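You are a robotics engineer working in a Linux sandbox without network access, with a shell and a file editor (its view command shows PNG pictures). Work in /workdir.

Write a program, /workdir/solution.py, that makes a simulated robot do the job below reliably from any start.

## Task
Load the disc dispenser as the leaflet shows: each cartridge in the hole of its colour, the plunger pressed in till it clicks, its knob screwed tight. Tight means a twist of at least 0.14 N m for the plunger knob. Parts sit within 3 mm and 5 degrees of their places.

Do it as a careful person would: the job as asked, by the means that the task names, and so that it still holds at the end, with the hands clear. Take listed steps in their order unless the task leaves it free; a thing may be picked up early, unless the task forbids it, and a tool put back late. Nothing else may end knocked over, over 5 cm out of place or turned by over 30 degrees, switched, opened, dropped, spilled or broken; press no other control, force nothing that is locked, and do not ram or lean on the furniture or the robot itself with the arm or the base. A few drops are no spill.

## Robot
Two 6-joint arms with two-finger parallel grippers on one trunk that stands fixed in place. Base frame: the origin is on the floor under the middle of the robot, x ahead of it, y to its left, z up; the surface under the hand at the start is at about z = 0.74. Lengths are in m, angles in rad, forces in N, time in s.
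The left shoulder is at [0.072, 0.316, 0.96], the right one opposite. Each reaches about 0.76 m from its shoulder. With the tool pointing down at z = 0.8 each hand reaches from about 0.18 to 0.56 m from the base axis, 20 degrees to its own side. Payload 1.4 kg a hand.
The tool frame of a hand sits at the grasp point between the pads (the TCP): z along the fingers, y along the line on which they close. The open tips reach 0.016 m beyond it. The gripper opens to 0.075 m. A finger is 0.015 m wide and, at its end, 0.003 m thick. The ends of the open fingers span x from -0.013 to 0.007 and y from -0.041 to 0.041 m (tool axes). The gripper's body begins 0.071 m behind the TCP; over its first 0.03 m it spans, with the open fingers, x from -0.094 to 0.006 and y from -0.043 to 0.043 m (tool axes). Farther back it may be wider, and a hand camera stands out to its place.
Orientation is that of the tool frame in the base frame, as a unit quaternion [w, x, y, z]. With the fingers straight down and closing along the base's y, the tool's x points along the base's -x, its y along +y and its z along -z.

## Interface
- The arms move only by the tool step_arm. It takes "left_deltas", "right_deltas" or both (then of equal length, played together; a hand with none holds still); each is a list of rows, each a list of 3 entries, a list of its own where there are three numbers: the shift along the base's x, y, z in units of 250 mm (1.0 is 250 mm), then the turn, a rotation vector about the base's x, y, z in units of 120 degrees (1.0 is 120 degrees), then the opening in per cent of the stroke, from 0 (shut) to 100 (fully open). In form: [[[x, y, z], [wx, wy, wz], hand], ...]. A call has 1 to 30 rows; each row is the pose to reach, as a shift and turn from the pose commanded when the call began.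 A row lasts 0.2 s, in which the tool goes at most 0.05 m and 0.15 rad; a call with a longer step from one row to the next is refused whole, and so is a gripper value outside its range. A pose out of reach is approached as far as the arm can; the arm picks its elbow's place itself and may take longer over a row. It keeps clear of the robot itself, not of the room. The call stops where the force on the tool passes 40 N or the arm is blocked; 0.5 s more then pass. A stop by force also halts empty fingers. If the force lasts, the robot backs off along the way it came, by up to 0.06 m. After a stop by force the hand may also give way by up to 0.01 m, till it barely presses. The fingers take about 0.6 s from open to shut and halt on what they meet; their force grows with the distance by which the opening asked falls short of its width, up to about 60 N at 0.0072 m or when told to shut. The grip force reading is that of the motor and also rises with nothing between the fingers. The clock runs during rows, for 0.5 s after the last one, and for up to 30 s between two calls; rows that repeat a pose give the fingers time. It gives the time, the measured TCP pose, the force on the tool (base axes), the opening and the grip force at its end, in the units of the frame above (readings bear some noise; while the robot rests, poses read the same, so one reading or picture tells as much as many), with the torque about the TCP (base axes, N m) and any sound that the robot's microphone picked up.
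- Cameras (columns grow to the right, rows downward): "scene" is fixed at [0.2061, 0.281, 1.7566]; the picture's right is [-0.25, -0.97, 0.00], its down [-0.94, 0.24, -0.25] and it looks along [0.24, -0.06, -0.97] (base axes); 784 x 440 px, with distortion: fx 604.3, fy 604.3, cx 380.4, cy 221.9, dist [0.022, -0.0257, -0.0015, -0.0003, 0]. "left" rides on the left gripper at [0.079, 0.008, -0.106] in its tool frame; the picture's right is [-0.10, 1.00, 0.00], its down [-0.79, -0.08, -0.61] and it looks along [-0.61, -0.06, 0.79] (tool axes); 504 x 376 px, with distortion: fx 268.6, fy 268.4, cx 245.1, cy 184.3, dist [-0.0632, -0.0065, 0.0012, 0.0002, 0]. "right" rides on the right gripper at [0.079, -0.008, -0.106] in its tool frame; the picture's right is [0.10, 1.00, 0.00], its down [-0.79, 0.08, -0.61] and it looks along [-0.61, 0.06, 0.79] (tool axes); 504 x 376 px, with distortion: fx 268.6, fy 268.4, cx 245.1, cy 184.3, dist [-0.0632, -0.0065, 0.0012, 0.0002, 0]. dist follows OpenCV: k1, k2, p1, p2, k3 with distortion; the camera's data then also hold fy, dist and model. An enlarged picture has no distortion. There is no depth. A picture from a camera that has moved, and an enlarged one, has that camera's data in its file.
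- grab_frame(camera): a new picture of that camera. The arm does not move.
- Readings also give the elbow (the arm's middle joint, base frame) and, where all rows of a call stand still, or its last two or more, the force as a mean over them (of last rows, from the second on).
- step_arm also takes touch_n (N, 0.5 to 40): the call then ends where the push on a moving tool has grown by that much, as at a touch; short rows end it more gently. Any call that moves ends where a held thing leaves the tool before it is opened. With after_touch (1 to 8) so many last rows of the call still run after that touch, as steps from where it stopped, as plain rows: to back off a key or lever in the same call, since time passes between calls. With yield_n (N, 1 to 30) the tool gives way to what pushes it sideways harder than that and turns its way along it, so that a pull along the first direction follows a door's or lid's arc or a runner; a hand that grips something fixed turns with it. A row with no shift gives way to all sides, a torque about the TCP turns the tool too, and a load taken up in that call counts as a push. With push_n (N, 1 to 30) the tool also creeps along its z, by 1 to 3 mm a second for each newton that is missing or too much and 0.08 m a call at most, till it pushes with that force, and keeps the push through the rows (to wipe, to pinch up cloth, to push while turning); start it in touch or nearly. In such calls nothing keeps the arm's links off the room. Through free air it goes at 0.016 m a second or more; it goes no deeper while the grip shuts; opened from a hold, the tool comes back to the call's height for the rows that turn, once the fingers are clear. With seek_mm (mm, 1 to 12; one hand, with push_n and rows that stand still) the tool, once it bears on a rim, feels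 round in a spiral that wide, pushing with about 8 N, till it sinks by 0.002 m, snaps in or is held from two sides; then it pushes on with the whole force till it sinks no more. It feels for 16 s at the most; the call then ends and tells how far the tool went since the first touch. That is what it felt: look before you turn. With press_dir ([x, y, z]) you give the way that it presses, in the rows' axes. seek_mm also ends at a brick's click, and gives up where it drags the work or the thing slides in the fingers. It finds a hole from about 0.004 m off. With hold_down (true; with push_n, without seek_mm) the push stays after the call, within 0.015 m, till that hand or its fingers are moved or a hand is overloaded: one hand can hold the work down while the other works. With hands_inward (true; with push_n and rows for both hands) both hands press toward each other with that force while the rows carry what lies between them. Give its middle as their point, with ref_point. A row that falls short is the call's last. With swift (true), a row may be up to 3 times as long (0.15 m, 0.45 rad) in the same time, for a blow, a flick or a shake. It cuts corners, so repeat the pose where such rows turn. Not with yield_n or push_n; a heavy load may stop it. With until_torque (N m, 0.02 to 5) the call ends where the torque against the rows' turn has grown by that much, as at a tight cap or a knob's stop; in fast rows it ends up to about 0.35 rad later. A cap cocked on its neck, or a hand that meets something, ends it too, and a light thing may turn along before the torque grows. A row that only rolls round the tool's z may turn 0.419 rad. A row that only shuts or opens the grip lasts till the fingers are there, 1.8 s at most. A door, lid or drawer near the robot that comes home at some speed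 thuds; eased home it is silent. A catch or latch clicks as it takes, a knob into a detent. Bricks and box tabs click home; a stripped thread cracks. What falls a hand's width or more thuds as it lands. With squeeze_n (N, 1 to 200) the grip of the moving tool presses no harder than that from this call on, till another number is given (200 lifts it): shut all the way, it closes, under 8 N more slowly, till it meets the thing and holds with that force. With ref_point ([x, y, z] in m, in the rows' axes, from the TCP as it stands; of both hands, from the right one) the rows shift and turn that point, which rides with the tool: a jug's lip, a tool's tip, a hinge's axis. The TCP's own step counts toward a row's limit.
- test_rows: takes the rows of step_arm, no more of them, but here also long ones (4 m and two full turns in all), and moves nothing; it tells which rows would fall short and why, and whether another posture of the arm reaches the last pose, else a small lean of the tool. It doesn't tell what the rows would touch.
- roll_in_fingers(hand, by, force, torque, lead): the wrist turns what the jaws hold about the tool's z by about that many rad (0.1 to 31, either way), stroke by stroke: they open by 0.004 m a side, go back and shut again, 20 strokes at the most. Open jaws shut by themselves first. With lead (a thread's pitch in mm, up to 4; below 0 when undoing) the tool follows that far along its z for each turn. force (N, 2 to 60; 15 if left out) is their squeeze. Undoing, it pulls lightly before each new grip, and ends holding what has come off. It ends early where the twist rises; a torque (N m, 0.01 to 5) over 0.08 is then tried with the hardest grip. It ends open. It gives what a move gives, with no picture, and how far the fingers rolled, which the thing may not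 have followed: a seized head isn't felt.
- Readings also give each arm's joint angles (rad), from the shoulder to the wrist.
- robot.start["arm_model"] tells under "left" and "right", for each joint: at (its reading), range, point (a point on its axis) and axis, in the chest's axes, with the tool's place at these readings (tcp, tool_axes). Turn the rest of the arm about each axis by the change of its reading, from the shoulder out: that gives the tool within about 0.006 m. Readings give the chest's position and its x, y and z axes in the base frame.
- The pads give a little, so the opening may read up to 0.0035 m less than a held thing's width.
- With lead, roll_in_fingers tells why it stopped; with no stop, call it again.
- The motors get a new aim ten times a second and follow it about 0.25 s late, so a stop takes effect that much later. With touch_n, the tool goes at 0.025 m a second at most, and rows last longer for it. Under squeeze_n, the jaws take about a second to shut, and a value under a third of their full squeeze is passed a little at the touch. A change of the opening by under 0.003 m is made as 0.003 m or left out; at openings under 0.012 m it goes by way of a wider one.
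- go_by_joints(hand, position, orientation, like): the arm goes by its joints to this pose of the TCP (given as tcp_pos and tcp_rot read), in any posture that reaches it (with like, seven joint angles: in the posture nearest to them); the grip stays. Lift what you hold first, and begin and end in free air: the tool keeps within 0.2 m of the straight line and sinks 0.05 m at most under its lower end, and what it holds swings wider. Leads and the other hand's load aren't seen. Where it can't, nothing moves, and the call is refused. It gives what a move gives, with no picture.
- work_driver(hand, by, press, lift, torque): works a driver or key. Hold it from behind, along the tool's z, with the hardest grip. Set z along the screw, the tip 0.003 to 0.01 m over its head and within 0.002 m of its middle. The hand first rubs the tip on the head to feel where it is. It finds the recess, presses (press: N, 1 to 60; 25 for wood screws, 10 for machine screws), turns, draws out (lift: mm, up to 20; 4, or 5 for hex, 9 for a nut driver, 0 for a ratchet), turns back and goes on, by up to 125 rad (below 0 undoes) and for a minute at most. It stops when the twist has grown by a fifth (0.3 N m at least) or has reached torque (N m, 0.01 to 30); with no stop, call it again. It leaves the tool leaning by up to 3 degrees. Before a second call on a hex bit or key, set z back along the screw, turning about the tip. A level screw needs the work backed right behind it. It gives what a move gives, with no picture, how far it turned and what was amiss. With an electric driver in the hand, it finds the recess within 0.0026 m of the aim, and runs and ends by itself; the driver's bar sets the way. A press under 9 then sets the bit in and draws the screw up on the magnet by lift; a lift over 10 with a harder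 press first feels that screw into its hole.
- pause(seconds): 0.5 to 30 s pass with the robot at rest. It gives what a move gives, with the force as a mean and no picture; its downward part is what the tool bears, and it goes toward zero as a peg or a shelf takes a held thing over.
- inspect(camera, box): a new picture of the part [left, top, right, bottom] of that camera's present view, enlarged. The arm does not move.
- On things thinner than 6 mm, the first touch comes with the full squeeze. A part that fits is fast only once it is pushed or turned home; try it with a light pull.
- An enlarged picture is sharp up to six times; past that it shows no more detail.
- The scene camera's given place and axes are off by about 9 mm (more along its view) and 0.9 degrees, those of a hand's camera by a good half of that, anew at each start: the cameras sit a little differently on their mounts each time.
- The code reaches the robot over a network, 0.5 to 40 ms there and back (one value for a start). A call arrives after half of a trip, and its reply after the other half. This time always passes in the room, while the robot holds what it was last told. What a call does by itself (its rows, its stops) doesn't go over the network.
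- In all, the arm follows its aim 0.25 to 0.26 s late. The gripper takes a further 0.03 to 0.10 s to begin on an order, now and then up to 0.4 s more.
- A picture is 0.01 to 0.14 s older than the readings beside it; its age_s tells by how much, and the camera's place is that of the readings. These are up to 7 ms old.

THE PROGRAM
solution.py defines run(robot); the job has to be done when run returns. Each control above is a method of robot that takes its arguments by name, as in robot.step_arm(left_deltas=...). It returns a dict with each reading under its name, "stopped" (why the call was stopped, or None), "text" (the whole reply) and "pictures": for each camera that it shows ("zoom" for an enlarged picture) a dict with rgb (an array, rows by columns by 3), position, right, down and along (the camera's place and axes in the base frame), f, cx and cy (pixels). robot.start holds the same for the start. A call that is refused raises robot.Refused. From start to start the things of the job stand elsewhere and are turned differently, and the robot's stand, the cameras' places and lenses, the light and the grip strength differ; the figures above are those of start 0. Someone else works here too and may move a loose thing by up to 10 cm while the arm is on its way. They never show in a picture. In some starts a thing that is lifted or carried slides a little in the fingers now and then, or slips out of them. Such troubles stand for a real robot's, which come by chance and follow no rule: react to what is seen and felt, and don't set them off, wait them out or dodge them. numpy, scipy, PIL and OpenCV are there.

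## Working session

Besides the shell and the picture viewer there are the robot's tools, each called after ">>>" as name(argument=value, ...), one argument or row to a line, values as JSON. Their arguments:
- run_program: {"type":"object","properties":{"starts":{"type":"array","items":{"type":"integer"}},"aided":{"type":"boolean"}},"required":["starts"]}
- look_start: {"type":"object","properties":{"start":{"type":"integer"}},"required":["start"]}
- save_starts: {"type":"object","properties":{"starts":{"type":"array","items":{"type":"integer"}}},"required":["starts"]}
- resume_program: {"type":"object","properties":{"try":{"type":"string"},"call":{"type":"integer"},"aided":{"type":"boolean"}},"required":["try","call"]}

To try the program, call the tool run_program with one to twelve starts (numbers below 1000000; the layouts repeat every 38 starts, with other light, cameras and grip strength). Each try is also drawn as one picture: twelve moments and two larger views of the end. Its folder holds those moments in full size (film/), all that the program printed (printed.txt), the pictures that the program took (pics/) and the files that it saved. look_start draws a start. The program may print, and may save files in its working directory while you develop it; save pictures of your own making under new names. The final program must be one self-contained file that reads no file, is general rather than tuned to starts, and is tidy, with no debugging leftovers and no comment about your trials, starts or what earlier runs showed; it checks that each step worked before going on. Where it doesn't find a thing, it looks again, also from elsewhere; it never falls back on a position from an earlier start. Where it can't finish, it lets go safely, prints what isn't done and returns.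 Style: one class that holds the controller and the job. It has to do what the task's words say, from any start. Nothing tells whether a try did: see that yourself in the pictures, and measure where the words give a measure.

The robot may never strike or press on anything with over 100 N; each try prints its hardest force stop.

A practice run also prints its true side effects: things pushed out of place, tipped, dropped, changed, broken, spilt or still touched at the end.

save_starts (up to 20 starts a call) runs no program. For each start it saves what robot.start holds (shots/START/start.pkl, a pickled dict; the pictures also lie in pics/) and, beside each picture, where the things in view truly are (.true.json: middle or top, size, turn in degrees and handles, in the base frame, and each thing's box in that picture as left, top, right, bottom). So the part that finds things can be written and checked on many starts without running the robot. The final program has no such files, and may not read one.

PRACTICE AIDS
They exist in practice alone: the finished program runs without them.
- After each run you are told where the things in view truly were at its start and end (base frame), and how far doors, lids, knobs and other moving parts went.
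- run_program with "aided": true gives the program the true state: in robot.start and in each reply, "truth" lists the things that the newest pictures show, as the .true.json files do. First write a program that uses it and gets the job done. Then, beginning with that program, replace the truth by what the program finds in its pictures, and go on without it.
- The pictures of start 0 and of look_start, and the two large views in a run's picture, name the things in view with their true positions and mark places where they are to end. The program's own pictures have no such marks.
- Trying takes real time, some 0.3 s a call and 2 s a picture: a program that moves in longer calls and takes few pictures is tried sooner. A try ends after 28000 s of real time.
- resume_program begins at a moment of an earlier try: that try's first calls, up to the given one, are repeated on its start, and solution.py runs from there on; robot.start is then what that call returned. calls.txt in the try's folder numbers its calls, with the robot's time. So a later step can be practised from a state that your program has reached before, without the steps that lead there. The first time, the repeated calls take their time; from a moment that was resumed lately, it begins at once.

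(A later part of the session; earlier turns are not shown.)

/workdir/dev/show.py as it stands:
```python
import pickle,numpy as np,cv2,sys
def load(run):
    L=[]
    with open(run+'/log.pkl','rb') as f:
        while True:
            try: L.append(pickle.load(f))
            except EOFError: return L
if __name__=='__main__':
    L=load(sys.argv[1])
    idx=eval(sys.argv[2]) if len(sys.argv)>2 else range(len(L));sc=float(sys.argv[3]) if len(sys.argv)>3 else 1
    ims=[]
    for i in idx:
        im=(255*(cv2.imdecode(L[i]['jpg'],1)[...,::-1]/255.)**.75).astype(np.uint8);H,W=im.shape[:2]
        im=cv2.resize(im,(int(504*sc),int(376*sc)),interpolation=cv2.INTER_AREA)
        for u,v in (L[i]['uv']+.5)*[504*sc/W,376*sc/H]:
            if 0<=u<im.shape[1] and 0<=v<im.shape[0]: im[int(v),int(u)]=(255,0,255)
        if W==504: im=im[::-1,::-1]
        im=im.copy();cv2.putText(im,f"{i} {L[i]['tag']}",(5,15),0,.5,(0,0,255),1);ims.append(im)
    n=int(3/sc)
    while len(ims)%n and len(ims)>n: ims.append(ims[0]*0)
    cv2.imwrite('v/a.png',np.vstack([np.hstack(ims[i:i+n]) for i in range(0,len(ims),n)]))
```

```bash
cd /workdir; for s in 0 1 2 4 12 18 29 33; do echo == $s; grep -E "cal |MISHAP|FAILED|REPLY|pressed|final|end real|set down" runs/020_start$s/say.txt | cut -c1-200; grep placed runs/020_start$s/say.txt | awk '{printf "%s:%s ",$1,$3}'; echo; done; head -40 runs/020_start0/say.txt | cut -c1-150
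```

```text
== 0
  29 cal left 5 [-0.1 -1.3  0.2  3.9  1.5  0.5] [ 0.4 -0.  -0.4] [ 0.11 -0.43  0.02] res 8.6 2.31 elbow [1.57, 1.23, 2.4, 1.25, 1.68]
  51 cal right 5 [ 0.   0.  -0.3 -2.5 -5.3 -1.4] [ 0.3 -0.2 -0.2] [-0.17 -0.32  0.1 ] res 2.3 1.04 elbow [1.02, 1.03, 1.99, 1.0, 0.99]
 117   MISHAP the green part sticks in its hole call 151
 145   MISHAP the green part sticks in its hole call 187
 170   MISHAP the green part sticks in its hole call 217
 199   MISHAP the green part sticks in its hole call 256
 224   MISHAP the green part sticks in its hole call 286
 224     REPLY 287 {'stopped': 'stopped in row 5 (left hand): the held thing left the tool; the commanded pose is now the measured one'}
 412 FAILED the green part was not found
 415 end real 419 cpu 31 {'left': (array([-1.,  0., -1., -2., -2.,  2.]), array([ 5., 19., 14., 11., 11., 11.])), 'right': (array([-3.,  1., -4.,  2.,  1.,  7.]), array([ 9., 18., 16., 15., 10., 15.])

== 1
  25 cal right 5 [-0.  -0.  -0.2 -2.7  0.7 -0.8] [ 0.1 -0.  -0.1] [ 0.12 -0.33  0.03] res 1.2 0.42 elbow [1.03, 1.03, 1.91, 0.96, 1.0]
  48 cal left 5 [-0.   0.1  0.2 -0.4 -1.  -1.4] [ 0.1  0.  -0.1] [-0.26 -0.32 -0.01] res 1.7 0.65 elbow [1.1, 1.03, 1.64, 1.11, 1.0]
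 250   MISHAP the red part sticks in its hole call 259
 426   MISHAP the plunger part is not where it was call 427
 500   MISHAP the plunger part did not go in call 522
 526     REPLY 553 {'stopped': 'stopped in row 5 (right hand): the arm was blocked; the commanded pose is now the measured one'}
 528     REPLY 554 {'stopped': 'stopped in row 8 (right hand): the arm was blocked; the commanded pose is now the measured one', 'heard': 'snap'}
 531   pressed 21 snap
 531     REPLY 555 {'stopped': 'stopped in row 8 (right hand): the arm was blocked; the commanded pose is now the measured one'}
 551   MISHAP the knob part is not where it was call 568
 606     REPLY 622 {'stopped': 'stopped in row 4 (right hand): the torque grew by the amount asked; the commanded pose is now the measured one'}
 809     REPLY 760 {'stopped': 'stopped in row 3 (right hand): the torque grew by the amount asked; the commanded pose is now the measured one'}
 915     REPLY 836 {'stopped': 'stopped in row 4 (right hand): the torque grew by the amount asked; the commanded pose is now the measured one'}
1042   final 0.0007368980594455711
1047 end real 1181 cpu 44 {'left': (array([-1.,  1., -7.,  1., -0.,  2.]), array([ 4., 23., 16., 19., 12.,  8.])), 'right': (array([ -2., -11.,   2., -24.,   1., -29.]), array([ 7., 28., 31., 27., 27.
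124:-0.2 169:-0.3 274:-0.4 327:-0.3 375:-0.3 421:-0.4 539:-1.5 590:5.7 
== 2
  29 cal right 5 [ 0.  -0.3  0.6  0.2 -1.9 -3.5] [ 0.3 -0.1 -0.2] [0.09 0.07 0.06] res 2.5 0.96 elbow [1.07, 0.99, 2.11, 0.96, 1.0]
  54 cal left 5 [-0.  -0.1 -0.  -1.8  1.4  1.4] [ 0.1  0.  -0.2] [ 0.21  0.16 -0.03] res 3.1 0.98 elbow [1.14, 1.04, 2.21, 0.97, 1.29]
 372   MISHAP the blue part sticks in its hole call 391
 445     REPLY 463 {'heard': 'snap'}
 446   pressed 21 snap
 569     REPLY 556 {'stopped': 'stopped in row 5 (left hand): the torque grew by the amount asked; the commanded pose is now the measured one'}
 611     REPLY 589 {'stopped': 'stopped in row 4 (left hand): the torque grew by the amount asked; the commanded pose is now the measured one'}
 624     REPLY 603 {'stopped': 'stopped in row 4 (left hand): the torque grew by the amount asked; the commanded pose is now the measured one'}
 637     REPLY 617 {'stopped': 'stopped in row 4 (left hand): the torque grew by the amount asked; the commanded pose is now the measured one'}
 650     REPLY 631 {'stopped': 'stopped in row 4 (left hand): the torque grew by the amount asked; the commanded pose is now the measured one'}
 665     REPLY 647 {'stopped': 'stopped in row 4 (left hand): the torque grew by the amount asked; the commanded pose is now the measured one'}
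 733     REPLY 693 {'stopped': 'stopped in row 5 (left hand): the torque grew by the amount asked; the commanded pose is now the measured one'}
 748     REPLY 709 {'stopped': 'stopped in row 4 (left hand): the torque grew by the amount asked; the commanded pose is now the measured one'}
 759     REPLY 721 {'stopped': 'stopped in row 5 (left hand): the torque grew by the amount asked; the commanded pose is now the measured one'}
 800     REPLY 752 {'stopped': 'stopped in row 5 (left hand): the torque grew by the amount asked; the commanded pose is now the measured one'}
 814     REPLY 766 {'stopped': 'stopped in row 4 (left hand): the torque grew by the amount asked; the commanded pose is now the measured one'}
 851     REPLY 791 {'stopped': 'stopped in row 4 (left hand): the torque grew by the amount asked; the commanded pose is now the measured one'}
 925     REPLY 842 {'stopped': 'stopped in row 4 (left hand): the torque grew by the amount asked; the commanded pose is now the measured one'}
 936     REPLY 854 {'stopped': 'stopped in row 4 (left hand): the torque grew by the amount asked; the commanded pose is now the measured one'}
 950     REPLY 868 {'stopped': 'stopped in row 4 (left hand): the torque grew by the amount asked; the commanded pose is now the measured one'}
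 961     REPLY 880 {'stopped': 'stopped in row 5 (left hand): the torque grew by the amount asked; the commanded pose is now the measured one'}
 972     REPLY 892 {'stopped': 'stopped in row 5 (left hand): the torque grew by the amount asked; the commanded pose is now the measured one'}
1006   final 0.000473779552153757
1012 end real 1109 cpu 44 {'left': (array([  1., -18.,  20., -27.,  -2., -26.]), array([ 9., 24., 11., 10.,  9., 23.])), 'right': (array([ 0.,  1., -2., -1., -1., -1.]), array([ 6., 24., 16., 13., 11.
122:-0.4 162:-0.2 203:-0.7 245:-0.5 288:-0.5 398:-0.2 453:-1.5 496:5.1 
== 4
  27 cal right 5 [ 0.  -0.5  0.2  1.1  0.3  3.1] [ 0.2 -0.1 -0.3] [-0.08  0.2   0.03] res 4.6 1.35 elbow [1.24, 1.0, 2.2, 1.0, 1.17]
  52 cal left 5 [-0.   0.5  0.7  5.9  1.   0.1] [0.1 0.  0.2] [ 0.23 -0.26 -0.01] res 2.3 0.68 elbow [1.04, 1.07, 2.09, 0.97, 1.04]
 411   MISHAP the plunger part did not go in call 434
 465   MISHAP the plunger part did not go in call 507
 494     REPLY 542 {'heard': 'snap'}
 495   pressed 21 snap
 552     REPLY 596 {'stopped': 'stopped in row 8 (right hand): the torque grew by the amount asked; the commanded pose is now the measured one'}
 566     REPLY 610 {'stopped': 'stopped in row 8 (right hand): the torque grew by the amount asked; the commanded pose is now the measured one'}
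 582     REPLY 624 {'stopped': 'stopped in row 5 (right hand): the torque grew by the amount asked; the commanded pose is now the measured one'}
 618     REPLY 649 {'stopped': 'stopped in row 4 (right hand): the torque grew by the amount asked; the commanded pose is now the measured one'}
 656     REPLY 676 {'stopped': 'stopped in row 4 (right hand): the torque grew by the amount asked; the commanded pose is now the measured one'}
 668     REPLY 688 {'stopped': 'stopped in row 3 (right hand): the torque grew by the amount asked; the commanded pose is now the measured one'}
 678     REPLY 700 {'stopped': 'stopped in row 7 (right hand): the torque grew by the amount asked; the commanded pose is now the measured one'}
 696     REPLY 716 {'stopped': 'stopped in row 5 (right hand): the torque grew by the amount asked; the commanded pose is now the measured one'}
 708     REPLY 728 {'stopped': 'stopped in row 4 (right hand): the torque grew by the amount asked; the commanded pose is now the measured one'}
 771     REPLY 768 {'stopped': 'stopped in row 4 (right hand): the torque grew by the amount asked; the commanded pose is now the measured one'}
 783     REPLY 780 {'stopped': 'stopped in row 7 (right hand): the torque grew by the amount asked; the commanded pose is now the measured one'}
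 801     REPLY 796 {'stopped': 'stopped in row 4 (right hand): the torque grew by the amount asked; the commanded pose is now the measured one'}
 812     REPLY 808 {'stopped': 'stopped in row 4 (right hand): the torque grew by the amount asked; the commanded pose is now the measured one'}
 853     REPLY 837 {'stopped': 'stopped in row 5 (right hand): the torque grew by the amount asked; the commanded pose is now the measured one'}
 894     REPLY 866 {'stopped': 'stopped in row 4 (right hand): the torque grew by the amount asked; the commanded pose is now the measured one'}
 942     REPLY 904 {'stopped': 'stopped in row 3 (right hand): the torque grew by the amount asked; the commanded pose is now the measured one'}
 954     REPLY 916 {'stopped': 'stopped in row 4 (right hand): the torque grew by the amount asked; the commanded pose is now the measured one'}
1004     REPLY 954 {'stopped': 'stopped in row 4 (right hand): the torque grew by the amount asked; the commanded pose is now the measured one'}
1015     REPLY 966 {'stopped': 'stopped in row 3 (right hand): the torque grew by the amount asked; the commanded pose is now the measured one'}
1049   final 0.0006684929923526209
1054 end real 1245 cpu 52 {'left': (array([ 1.,  0., -5., -2., -1., -4.]), array([ 6., 21., 18., 14., 10.,  9.])), 'right': (array([ -1., -16.,  20., -23.,   1., -25.]), array([ 6., 24.,  9., 14., 14.
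106:-0.3 147:-0.4 184:-0.8 224:-0.5 272:-0.5 312:-0.4 502:-1.5 536:5.6 
== 12
  28 cal right 5 [-0.   0.3  0.4  2.4  0.3  2.5] [0.1 0.  0.1] [-0.01 -0.16 -0.04] res 1.3 0.68 elbow [1.0, 1.04, 1.98, 0.97, 1.03]
  52 cal left 5 [-0.   0.   0.1  0.9  1.4  3.5] [ 0.1 -0.  -0.1] [-0.14  1.14 -0.01] res 1.0 0.34 elbow [0.99, 1.07, 1.94, 1.07, 1.03]
 366     REPLY 361 {'heard': 'snap'}
 368   pressed 21 snap
 463   MISHAP the knob part did not go in call 463
 557     REPLY 569 {'stopped': 'stopped in row 4 (left hand): the torque grew by the amount asked; the commanded pose is now the measured one'}
 618     REPLY 617 {'stopped': 'stopped in row 4 (left hand): the torque grew by the amount asked; the commanded pose is now the measured one'}
 632     REPLY 633 {'stopped': 'stopped in row 4 (left hand): the torque grew by the amount asked; the commanded pose is now the measured one'}
 711     REPLY 683 {'stopped': 'stopped in row 4 (left hand): the torque grew by the amount asked; the commanded pose is now the measured one'}
 744 FAILED the knob is not on the stud
 752 end real 825 cpu 40 {'left': (array([  1., -15.,  16., -24., -14., -19.]), array([ 7., 28., 21., 22., 14., 23.])), 'right': (array([-1., -3., -2., -3.,  1.,  4.]), array([ 8., 25., 13., 16., 11.,
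98:-0.4 138:-0.3 180:-0.4 220:0.4 259:-0.3 300:-0.2 374:-1.5 518:5.5 
== 18
  27 cal left 5 [ 0.   0.2  0.4  2.4 -0.8 -1.1] [ 0.1 -0.1 -0. ] [0.19 0.55 0.06] res 1.4 0.61 elbow [0.98, 1.05, 2.0, 1.0, 0.97]
  49 cal right 5 [ 0.   0.1  0.2 -1.4 -0.3  2.2] [ 0.1 -0.1 -0.1] [ 0.13 -0.2   0.02] res 1.9 0.62 elbow [0.99, 1.05, 1.59, 1.2, 1.1]
 428     REPLY 501 {'stopped': 'stopped in row 5 (left hand): the arm was blocked (hand on something outside); the commanded pose is now the measured one'}
 430     REPLY 502 {'stopped': 'stopped in row 8 (left hand): the arm was blocked (hand on something outside); the commanded pose is now the measured one'}
 433     REPLY 503 {'stopped': 'stopped in row 8 (left hand): the arm was blocked (hand on something outside); the commanded pose is now the measured one'}
 436     REPLY 504 {'stopped': 'stopped in row 9 (left hand): the arm was blocked (hand on something outside); the commanded pose is now the measured one'}
 438     REPLY 505 {'stopped': 'stopped in row 8 (left hand): the arm was blocked (hand on something outside); the commanded pose is now the measured one'}
 441     REPLY 506 {'stopped': 'stopped in row 8 (left hand): the arm was blocked (hand on something outside); the commanded pose is now the measured one'}
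 443     REPLY 507 {'stopped': 'stopped in row 8 (left hand): the arm was blocked (hand on something outside); the commanded pose is now the measured one'}
 445   pressed 33 
 445     REPLY 508 {'stopped': 'stopped in row 8 (left hand): the arm was blocked (hand on something outside); the commanded pose is now the measured one'}
 452   MISHAP the knob part is out of reach call 513
1609 FAILED the knob is not on the stud
1618 end real 1931 cpu 65 {'left': (array([ -5.,   8., -80.,  44.,  28.,  -3.]), array([ 9., 27., 17., 11., 24.,  7.])), 'right': (array([  1.,  -7.,   8., -21.,  -3.,  -4.]), array([ 6., 26., 13., 21
111:-0.4 155:-0.6 218:-0.6 278:-0.3 320:-0.5 362:-0.5 452:-0.1 552:6.0 
== 29
  41 cal right 8 [-0.   0.1  0.1  0.8  0.2 -0.3] [ 0.3 -0.1 -0.3] [-0.13  0.11  0.03] res 1.4 0.67 elbow [1.06, 1.11, 1.76, 1.05, 1.1, 1.08, 1.27, 1.17]
  64 cal left 5 [ 0.   0.2  0.3  3.1  0.6 -1. ] [ 0.2  0.  -0.1] [-0.02  0.06 -0.01] res 1.3 0.42 elbow [0.99, 1.0, 1.61, 1.09, 1.0]
 343   MISHAP the blue part sticks in its hole call 321
 376   MISHAP the plunger part is not where it was call 358
 389   MISHAP the plunger part is not where it was call 365
 395   MISHAP the plunger part is not where it was call 372
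 401   MISHAP the plunger part is not where it was call 378
 408   MISHAP the plunger part is not where it was call 384
 496   MISHAP the plunger part did not go in call 494
 552     REPLY 563 {'stopped': 'stopped in row 5 (right hand): the arm was blocked; the commanded pose is now the measured one'}
 554     REPLY 564 {'stopped': 'stopped in row 8 (right hand): the arm was blocked; the commanded pose is now the measured one'}
 557     REPLY 565 {'stopped': 'stopped in row 8 (right hand): the arm was blocked; the commanded pose is now the measured one', 'heard': 'snap'}
 559   pressed 24 snap
 559     REPLY 566 {'stopped': 'stopped in row 8 (right hand): the arm was blocked; the commanded pose is now the measured one'}
 686     REPLY 699 {'stopped': 'stopped in row 4 (right hand): the torque grew by the amount asked; the commanded pose is now the measured one'}
 724     REPLY 731 {'stopped': 'stopped in row 4 (right hand): the torque grew by the amount asked; the commanded pose is now the measured one'}
 798 FAILED the knob is not on the stud
 807 end real 902 cpu 44 {'left': (array([ 1.,  1., -6.,  0., -0.,  0.]), array([ 4., 27., 15., 17., 12., 10.])), 'right': (array([ -0., -22.,   8., -31.,  -4., -26.]), array([ 7., 25., 28., 15., 24.,
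128:-0.3 168:-1.0 212:-0.3 256:-0.3 298:-0.2 371:-0.3 567:-1.4 654:5.6 
== 33
  29 cal right 5 [-0.   0.2  0.3  1.4 -2.2  1.3] [0.2 0.  0. ] [ 0.4   0.43 -0.01] res 1.6 0.67 elbow [1.3, 1.0, 2.2, 1.08, 1.21]
  56 cal left 5 [-0.  -0.4  0.7 -0.7  0.1 -2.6] [ 0.1  0.  -0.2] [ 0.43 -0.26 -0.  ] res 2.1 0.87 elbow [1.26, 0.99, 2.26, 0.99, 1.4]
 362     REPLY 347 {'heard': 'snap'}
 364   pressed 21 snap
 424     REPLY 399 {'stopped': 'stopped in row 5 (right hand): the torque grew by the amount asked; the commanded pose is now the measured one'}
 464     REPLY 428 {'stopped': 'stopped in row 4 (right hand): the torque grew by the amount asked; the commanded pose is now the measured one'}
 476     REPLY 442 {'stopped': 'stopped in row 5 (right hand): the torque grew by the amount asked; the commanded pose is now the measured one'}
 490     REPLY 456 {'stopped': 'stopped in row 5 (right hand): the torque grew by the amount asked; the commanded pose is now the measured one'}
 559     REPLY 504 {'stopped': 'stopped in row 5 (right hand): the torque grew by the amount asked; the commanded pose is now the measured one'}
 594     REPLY 529 {'stopped': 'stopped in row 5 (right hand): the torque grew by the amount asked; the commanded pose is now the measured one'}
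 608     REPLY 543 {'stopped': 'stopped in row 4 (right hand): the torque grew by the amount asked; the commanded pose is now the measured one'}
 619     REPLY 555 {'stopped': 'stopped in row 5 (right hand): the torque grew by the amount asked; the commanded pose is now the measured one'}
 632     REPLY 569 {'stopped': 'stopped in row 3 (right hand): the torque grew by the amount asked; the commanded pose is now the measured one'}
 668     REPLY 596 {'stopped': 'stopped in row 4 (right hand): the torque grew by the amount asked; the commanded pose is now the measured one'}
 705     REPLY 623 {'stopped': 'stopped in row 4 (right hand): the torque grew by the amount asked; the commanded pose is now the measured one'}
 716     REPLY 635 {'stopped': 'stopped in row 4 (right hand): the torque grew by the amount asked; the commanded pose is now the measured one'}
 727     REPLY 647 {'stopped': 'stopped in row 4 (right hand): the torque grew by the amount asked; the commanded pose is now the measured one'}
 763     REPLY 674 {'stopped': 'stopped in row 4 (right hand): the torque grew by the amount asked; the commanded pose is now the measured one'}
 774     REPLY 686 {'stopped': 'stopped in row 10 (right hand): the torque grew by the amount asked; the commanded pose is now the measured one'}
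 853     REPLY 743 {'stopped': 'stopped in row 7 (right hand): the torque grew by the amount asked; the commanded pose is now the measured one'}
 875     REPLY 760 {'stopped': 'stopped in row 3 (right hand): the torque grew by the amount asked; the commanded pose is now the measured one'}
 886     REPLY 772 {'stopped': 'stopped in row 4 (right hand): the torque grew by the amount asked; the commanded pose is now the measured one'}
 899     REPLY 786 {'stopped': 'stopped in row 4 (right hand): the torque grew by the amount asked; the commanded pose is now the measured one'}
 910     REPLY 798 {'stopped': 'stopped in row 3 (right hand): the torque grew by the amount asked; the commanded pose is now the measured one'}
 922     REPLY 812 {'stopped': 'stopped in row 4 (right hand): the torque grew by the amount asked; the commanded pose is now the measured one'}
 934     REPLY 824 {'stopped': 'stopped in row 4 (right hand): the torque grew by the amount asked; the commanded pose is now the measured one'}
 946     REPLY 838 {'stopped': 'stopped in row 5 (right hand): the torque grew by the amount asked; the commanded pose is now the measured one'}
 958     REPLY 850 {'stopped': 'stopped in row 4 (right hand): the torque grew by the amount asked; the commanded pose is now the measured one'}
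 968     REPLY 862 {'stopped': 'stopped in row 4 (right hand): the torque grew by the amount asked; the commanded pose is now the measured one'}
 980     REPLY 874 {'stopped': 'stopped in row 4 (right hand): the torque grew by the amount asked; the commanded pose is now the measured one'}
 994     REPLY 890 {'stopped': 'stopped in row 5 (right hand): the torque grew by the amount asked; the commanded pose is now the measured one'}
1001   final 0.0005585199311592246
1008 end real 1075 cpu 43 {'left': (array([ 1.,  1., -5.,  1.,  0., -1.]), array([ 6., 20., 15., 13., 10., 12.])), 'right': (array([  1., -17.,  16., -20.,  -1., -20.]), array([ 5., 28., 16., 24., 11.
122:-0.5 162:-0.4 200:-1.0 242:-0.7 280:-0.7 315:-0.3 371:-1.6 410:5.6 
  29 cal left 5 [-0.1 -1.3  0.2  3.9  1.5  0.5] [ 0.4 -0.  -0.4] [ 0.11 -0.43  0.02] res 8.6 2.31 elbow [1.57, 1.23, 2.4, 1.25, 1.68]
  51 cal right 5 [ 0.   0.  -0.3 -2.5 -5.3 -1.4] [ 0.3 -0.2 -0.2] [-0.17 -0.32  0.1 ] res 2.3 1.04 elbow [1.02, 1.03, 1.99, 1.0, 0.99]
  56     wide #22
  60     wide #33
  66     wide #62
  77     wide #99
  77 green plan 0.0 left 20
  87   gripped [ 0.4 -0.9  0.6] 0.0103
  92   lifted top [-4.5 -2.2 -4.5] lean [ 0.5 -0.4] #117
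 100   over top [ 4.  -4.6 -9.8] lean [-0.1 -0.1] #124
 104     trim 0 [ 2.1 -2.6 -7.6] [ 4.5 -4.  -0.1] top [-2.6 -5.1 -6.7] lean [ 6.3 -4.3] #130
 106     trim 1 [-1.8  2.  -7.2] [ 0.4  0.8 -0. ] top [-2.8 -5.1 -6.4] lean [ 5.6 -3.5] #133
 108   dived [0.2 0.3 8. ] top [-2.7 -5.1 -6.3] lean [ 6.6 -4.1] #136
 110   sunk 22.8 top [-2.8 -5.1 -6.1] lean [-0.5  0.5] #139
 113   sunk 4.4 top [-2.7 -5.  -6.2] lean [-0.4  0.3] #142
 115   sunk 4.5 top [-2.7 -5.  -6.2] lean [-0.3  0.3] #145
 117   sunk 4.5 top [-2.7 -5.  -6.2] lean [-0.3  0.3] #148
 117   MISHAP the green part sticks in its hole call 151
 124   over top [-2.7 -5.1 -6.3] lean [0.1 0. ] #153
 128     trim 0 [ 0.6  0.7 -7.4] [ 3.  -0.7  0.3] top [-2.9 -5.1 -6.1] lean [ 0.5 -0.2] #159
 130     trim 1 [-1.   1.6 -7.4] [1.2 0.3 0.1] top [-2.9 -5.1 -6. ] lean [ 0. -0.] #162
 132     trim 2 [-2.9  0.1 -7.4] [-0.7 -1.2  0. ] top [-3.  -5.1 -5.9] lean [-0.5 -0.2] #165
 134     trim 3 [-2.2  1.4 -7.4] [-0.   0.1 -0. ] top [-3.  -5.1 -5.9] lean [-0.2  0.1] #168
 136   dived [-0.1  0.4  8.4] top [-2.9 -5.1 -5.9] lean [ 0.6 -0.3] #171
 138   sunk 25.6 top [-2.6 -5.  -6. ] lean [-0.3  0.3] #174
 141   sunk 4.4 top [-2.5 -5.  -6.2] lean [-0.2  0.1] #177
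 143   sunk 4.5 top [-2.3 -5.  -6.4] lean [-0.1  0.2] #180
 145   sunk 4.6 top [-2.3 -5.  -6.5] lean [-0.1  0.2] #183
 145   MISHAP the green part sticks in its hole call 187
 152   over top [-2.5 -5.  -6.3] lean [-0.2 -0. ] #188
 157     trim 0 [ 0.4 -0.1 -6.9] [ 2.6 -1.4  0.3] top [-2.8 -5.1 -6. ] lean [ 0.3 -0.1] #194
 158     trim 1 [-2.1  1.5 -7. ] [-0.   0.2 -0. ] top [-2.8 -5.  -5.9] lean [-0.3  0.3] #197
 160   dived [-0.1  0.5  7.6] top [-2.7 -5.  -5.9] lean [ 0.4 -0. ] #200
 163   sunk 26.0 top [-2.4 -5.  -6.1] lean [-0.1  0.3] #203
 166   sunk 4.3 top [-2.4 -5.  -6.2] lean [-0.3  0.1] #206
 168   sunk 4.3 top [-2.4 -5.  -6.2] lean [-0.3  0.2] #209
 170   sunk 4.4 top [-2.3 -5.  -6.3] lean [-0.3  0.2] #212
 170   MISHAP the green part sticks in its hole call 217
 177   over top [-2.4 -5.  -6.3] lean [0.  0.1] #217
 181     trim 0 [ 0.7 -0.1 -7. ] [ 2.9 -1.5  0.4] top [-2.7 -5.  -6. ] lean [0.1 0.1] #223
```

```bash
cd /workdir && python3 - <<'E'
import sys; sys.path.insert(0,'dev')
from show import load
L=load('runs/020_start0')
print([(i,e['tag']) for i,e in enumerate(L[:22])])
print([(i,e['tag']) for i,e in enumerate(L) if 100<=i<130])
E
python3 dev/show.py runs/020_start0 "[0,4,6,8,10,106,107,108,111,117,124,145]" 1
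```

```text
[(0, 'body 0.98 t11'), (1, 'body 0.98 t11'), (2, 'body 0.99 t15'), (3, 'body 0.99 t15'), (4, 'body 0.99 t18'), (5, 'body 0.99 t18'), (6, 'body 0.99 t22'), (7, 'body 0.99 t22'), (8, 'body 0.99 t26'), (9, 'body 0.99 t26'), (10, 'body 0.99 t29'), (11, 'body 0.99 t29'), (12, 'body 0.99 t39'), (13, 'body 0.99 t39'), (14, 'body 0.99 t42'), (15, 'body 0.99 t42'), (16, 'body 1.00 t45'), (17, 'body 1.00 t45'), (18, 'body 1.00 t48'), (19, 'body 1.00 t48'), (20, 'body 1.00 t51'), (21, 'body 1.00 t51')]
[(100, 'green 0.21 t77'), (101, 'green 0.63 t77'), (102, 'yellow 0.87 t77'), (103, 'red 0.77 t77'), (104, 'purple 0.77 t77'), (105, 'orange 0.81 t77'), (106, 'blue 0.75 t77'), (107, 'green 0.65 t80'), (108, 'green 0.61 t83'), (109, 'green 0.58 t85'), (110, 'green 0.06 t87'), (111, 'green 0.12 t87'), (112, 'green 0.17 t87'), (113, 'green 0.33 t90'), (114, 'green 0.32 t90'), (115, 'green 0.32 t90'), (116, 'green 0.38 t92'), (117, 'green 0.34 t92'), (118, 'green 0.35 t95'), (119, 'green 0.34 t95'), (120, 'green 0.44 t95'), (121, 'body 0.99 t95'), (122, 'green 0.52 t98'), (123, 'green 0.50 t98'), (124, 'body 0.99 t98'), (125, 'green 0.52 t102'), (126, 'green 0.56 t102'), (127, 'body 0.99 t102'), (128, 'green 0.46 t104'), (129, 'green 0.63 t104')]
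```

View /workdir/v/a.png

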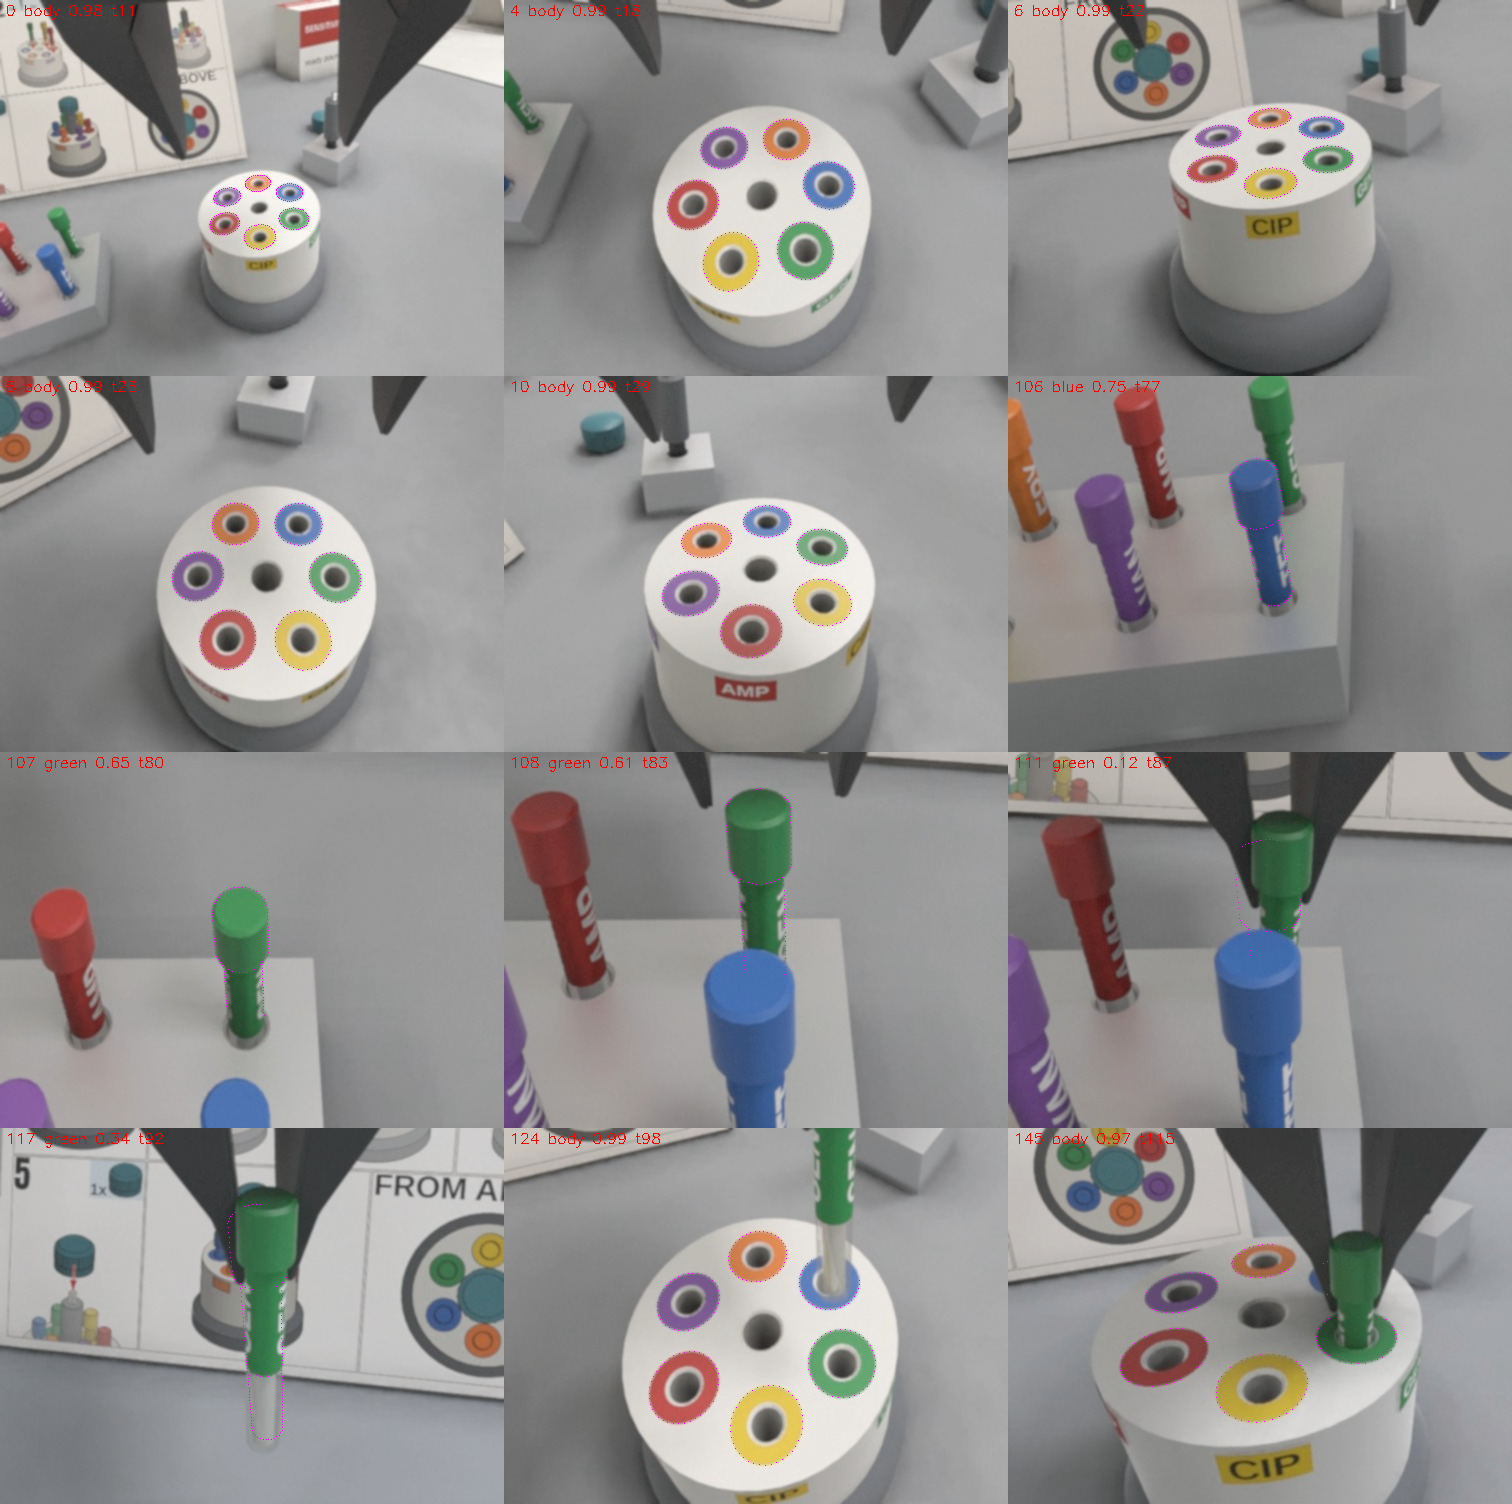

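```bash
cd /workdir; cat build.sh; wc -l src/*.py; cat src/a.py
```

```text
cat src/a.py src/b.py src/c.py src/dev.py > solution.py; python3 -c "import ast;ast.parse(open('solution.py').read())"
  119 src/a.py
  212 src/b.py
  757 src/c.py
   37 src/dev.py
 1125 total
from collections import namedtuple
from itertools import chain, product

import cv2
import numpy as np
from scipy.ndimage import gaussian_filter1d
from scipy.optimize import least_squares
from scipy.spatial.transform import Rotation

UP = np.array([0.0, 0.0, 1.0])
DOWN = np.diag([-1.0, 1.0, -1.0])
SIDE = {"left": 1, "right": -1}
STROKE = 0.075
TABLE, TOP = 0.740, 0.825
HUES = {"red": 0, "orange": 21, "yellow": 47, "green": 135, "knob": 189, "blue": 219, "purple": 276}
LABEL = {name: i for i, name in enumerate(HUES)}
RINGS = ["red", "yellow", "green", "blue", "orange", "purple"]
ORDER = ["green", "yellow", "red", "purple", "orange", "blue", "plunger", "knob"]
Shape = namedtuple("Shape", "length radius hold opening squeeze standing seat mouth")
SHAPES = {colour: Shape(0.084, 0.007, 0.008, 0.028, 35, 0.829, 0.029, 0.055) for colour in RINGS}
SHAPES["plunger"] = Shape(0.116, 0.011, 0.022, 0.036, 55, 0.861, 0.066, 0.050)
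SHAPES["knob"] = Shape(0.031, 0.0202, 0.012, 0.056, 35, 0.771, 0.086, 0.011)
PAD = np.array([-0.002, 0.0, 0.004])
TIP = np.array([0.005, 0.0, 0.0158])
CLEAR = 0.94
LEAD = 0.00125
LOOKOUTS = [(0.48, 0.22), (0.5, 0.0), (0.5, -0.22), (0.62, -0.1), (0.34, -0.1), (0.34, 0.15), (0.62, 0.2), (0.6, -0.36), (0.4, -0.42),
            (0.45, 0.42)]
STIFFNESS = np.array([80.0, 80.0, 80.0, 10.0, 10.0, 10.0])
JOINT_LOW = np.array([-2.0, -1.2, 0.8, -1.47, -1.42, -1.98])
JOINT_HIGH = np.array([2.0, 1.95, 2.9, 1.47, 1.42, 1.98])


def turn(vector):
    return Rotation.from_rotvec(vector).as_matrix()


def rotvec(matrix):
    return Rotation.from_matrix(matrix).as_rotvec()


def about(axis, angle):
    c, s = np.cos(angle), np.sin(angle)
    i, j = (axis + 1) % 3, (axis + 2) % 3
    matrix = np.eye(3)
    matrix[i, i], matrix[i, j], matrix[j, i], matrix[j, j] = c, -s, s, c
    return matrix


def attitude(yaw, pitch):
    return about(2, yaw) @ about(1, -pitch) @ DOWN


def shoulder(hand):
    return np.array([0.06, 0.3 * SIDE[hand], 0.96])


def forward(hand, q):
    plane, hang = about(2, q[0]), about(1, q[1] + q[2] + q[3] - np.pi)
    wrist = (np.array([0.02, 0, 0]) + about(1, q[1]) @ [0, 0, 0.264]
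             + about(1, q[1] + q[2] - np.pi / 2) @ [0.245, 0, 0.06] + hang @ [0, 0, -0.074])
    R = plane @ hang @ about(0, q[4]) @ about(2, q[5]) @ DOWN
    return shoulder(hand) + plane @ wrist + R @ [0.044, 0, 0.1663], R


def inverse(hand, p, R):
    """Joint angles for a tool pose. The elbow stays bent, as the arm is unsteady when stretched out."""
    wrist = p - R @ [0.044, 0, 0.1663] - shoulder(hand)
    yaw = np.arctan2(wrist[1], wrist[0])
    M = about(2, -yaw) @ R @ DOWN
    hang, lean, roll = np.arctan2(M[0, 2], M[2, 2]), -np.arcsin(M[1, 2]), np.arctan2(M[1, 0], M[1, 1])
    r, z = np.hypot(*wrist[:2]) - 0.02 + 0.074 * np.sin(hang), wrist[2] + 0.074 * np.cos(hang)
    upper, fore = 0.264, np.hypot(0.245, 0.06)
    bend = np.arccos(np.clip((r * r + z * z - upper ** 2 - fore ** 2) / (2 * upper * fore), -1, 0.88))
    lift = np.arctan2(r, z) - np.arctan2(fore * np.sin(bend), upper + fore * np.cos(bend))
    elbow = bend + np.arctan2(0.06, 0.245)
    return np.array([yaw, lift, elbow, hang + np.pi - lift - elbow, lean, roll])


def jacobian(hand, q, point):
    """How a point that rides with the tool, and the tool's turn, follow each joint."""
    p, R = forward(hand, q)
    local = R.T @ (point - p)
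    moved = [forward(hand, q + 1e-5 * e) for e in np.eye(6)]
    return np.array([np.r_[p1 + R1 @ local - point, rotvec(R1 @ R.T)] for p1, R1 in moved]).T / 1e-5


def project(pic, points):
    local = (np.asarray(points) - pic["p"]) @ pic["R"]
    return local[..., :2] / np.maximum(local[..., 2:], 1e-3) * pic["f"] + pic["centre"]


def ray(pic, uv):
    flat = (np.asarray(uv, float) - pic["centre"]) / pic["f"]
    return np.concatenate([flat, np.ones_like(flat[..., :1])], -1) @ pic["R"].T


def classify(image):
    hsv = cv2.cvtColor(np.ascontiguousarray(image, np.float32), cv2.COLOR_RGB2HSV)
    apart = np.abs((np.arange(361)[:, None] - np.array(list(HUES.values())) + 180) % 360 - 180)
    table = np.where(apart.min(1) < 25, apart.argmin(1), -1)
    label = table[hsv[..., 0].astype(int)]
    vividness = np.minimum(hsv[..., 1] / 0.27, hsv[..., 1] * hsv[..., 2] / 16)
    return np.where(vividness > np.where(label == LABEL["knob"], 0.6, 1), label, -1)


def develop(raw, p, R):
    image = cv2.GaussianBlur(raw["rgb"].astype(np.float32), (0, 0), 0.7)
    pixels = image[::4, ::4].reshape(-1, 3)
    grey = pixels[(pixels.min(1) > 0.8 * pixels.max(1)) & (pixels.min(1) > 40)]
    if len(grey):
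        image /= np.median(grey / grey.mean(1, keepdims=True), 0)
    return {"image": image, "label": classify(image), "p": p, "R": R, "f": raw["f"],
            "centre": np.array([raw["cx"], raw["cy"]])}


def sample(image, uv, outside=np.nan, how=cv2.INTER_LINEAR):
    uv = np.ascontiguousarray(uv, np.float32)
    return cv2.remap(image, uv, None, how, borderValue=(outside,) * 3)
```

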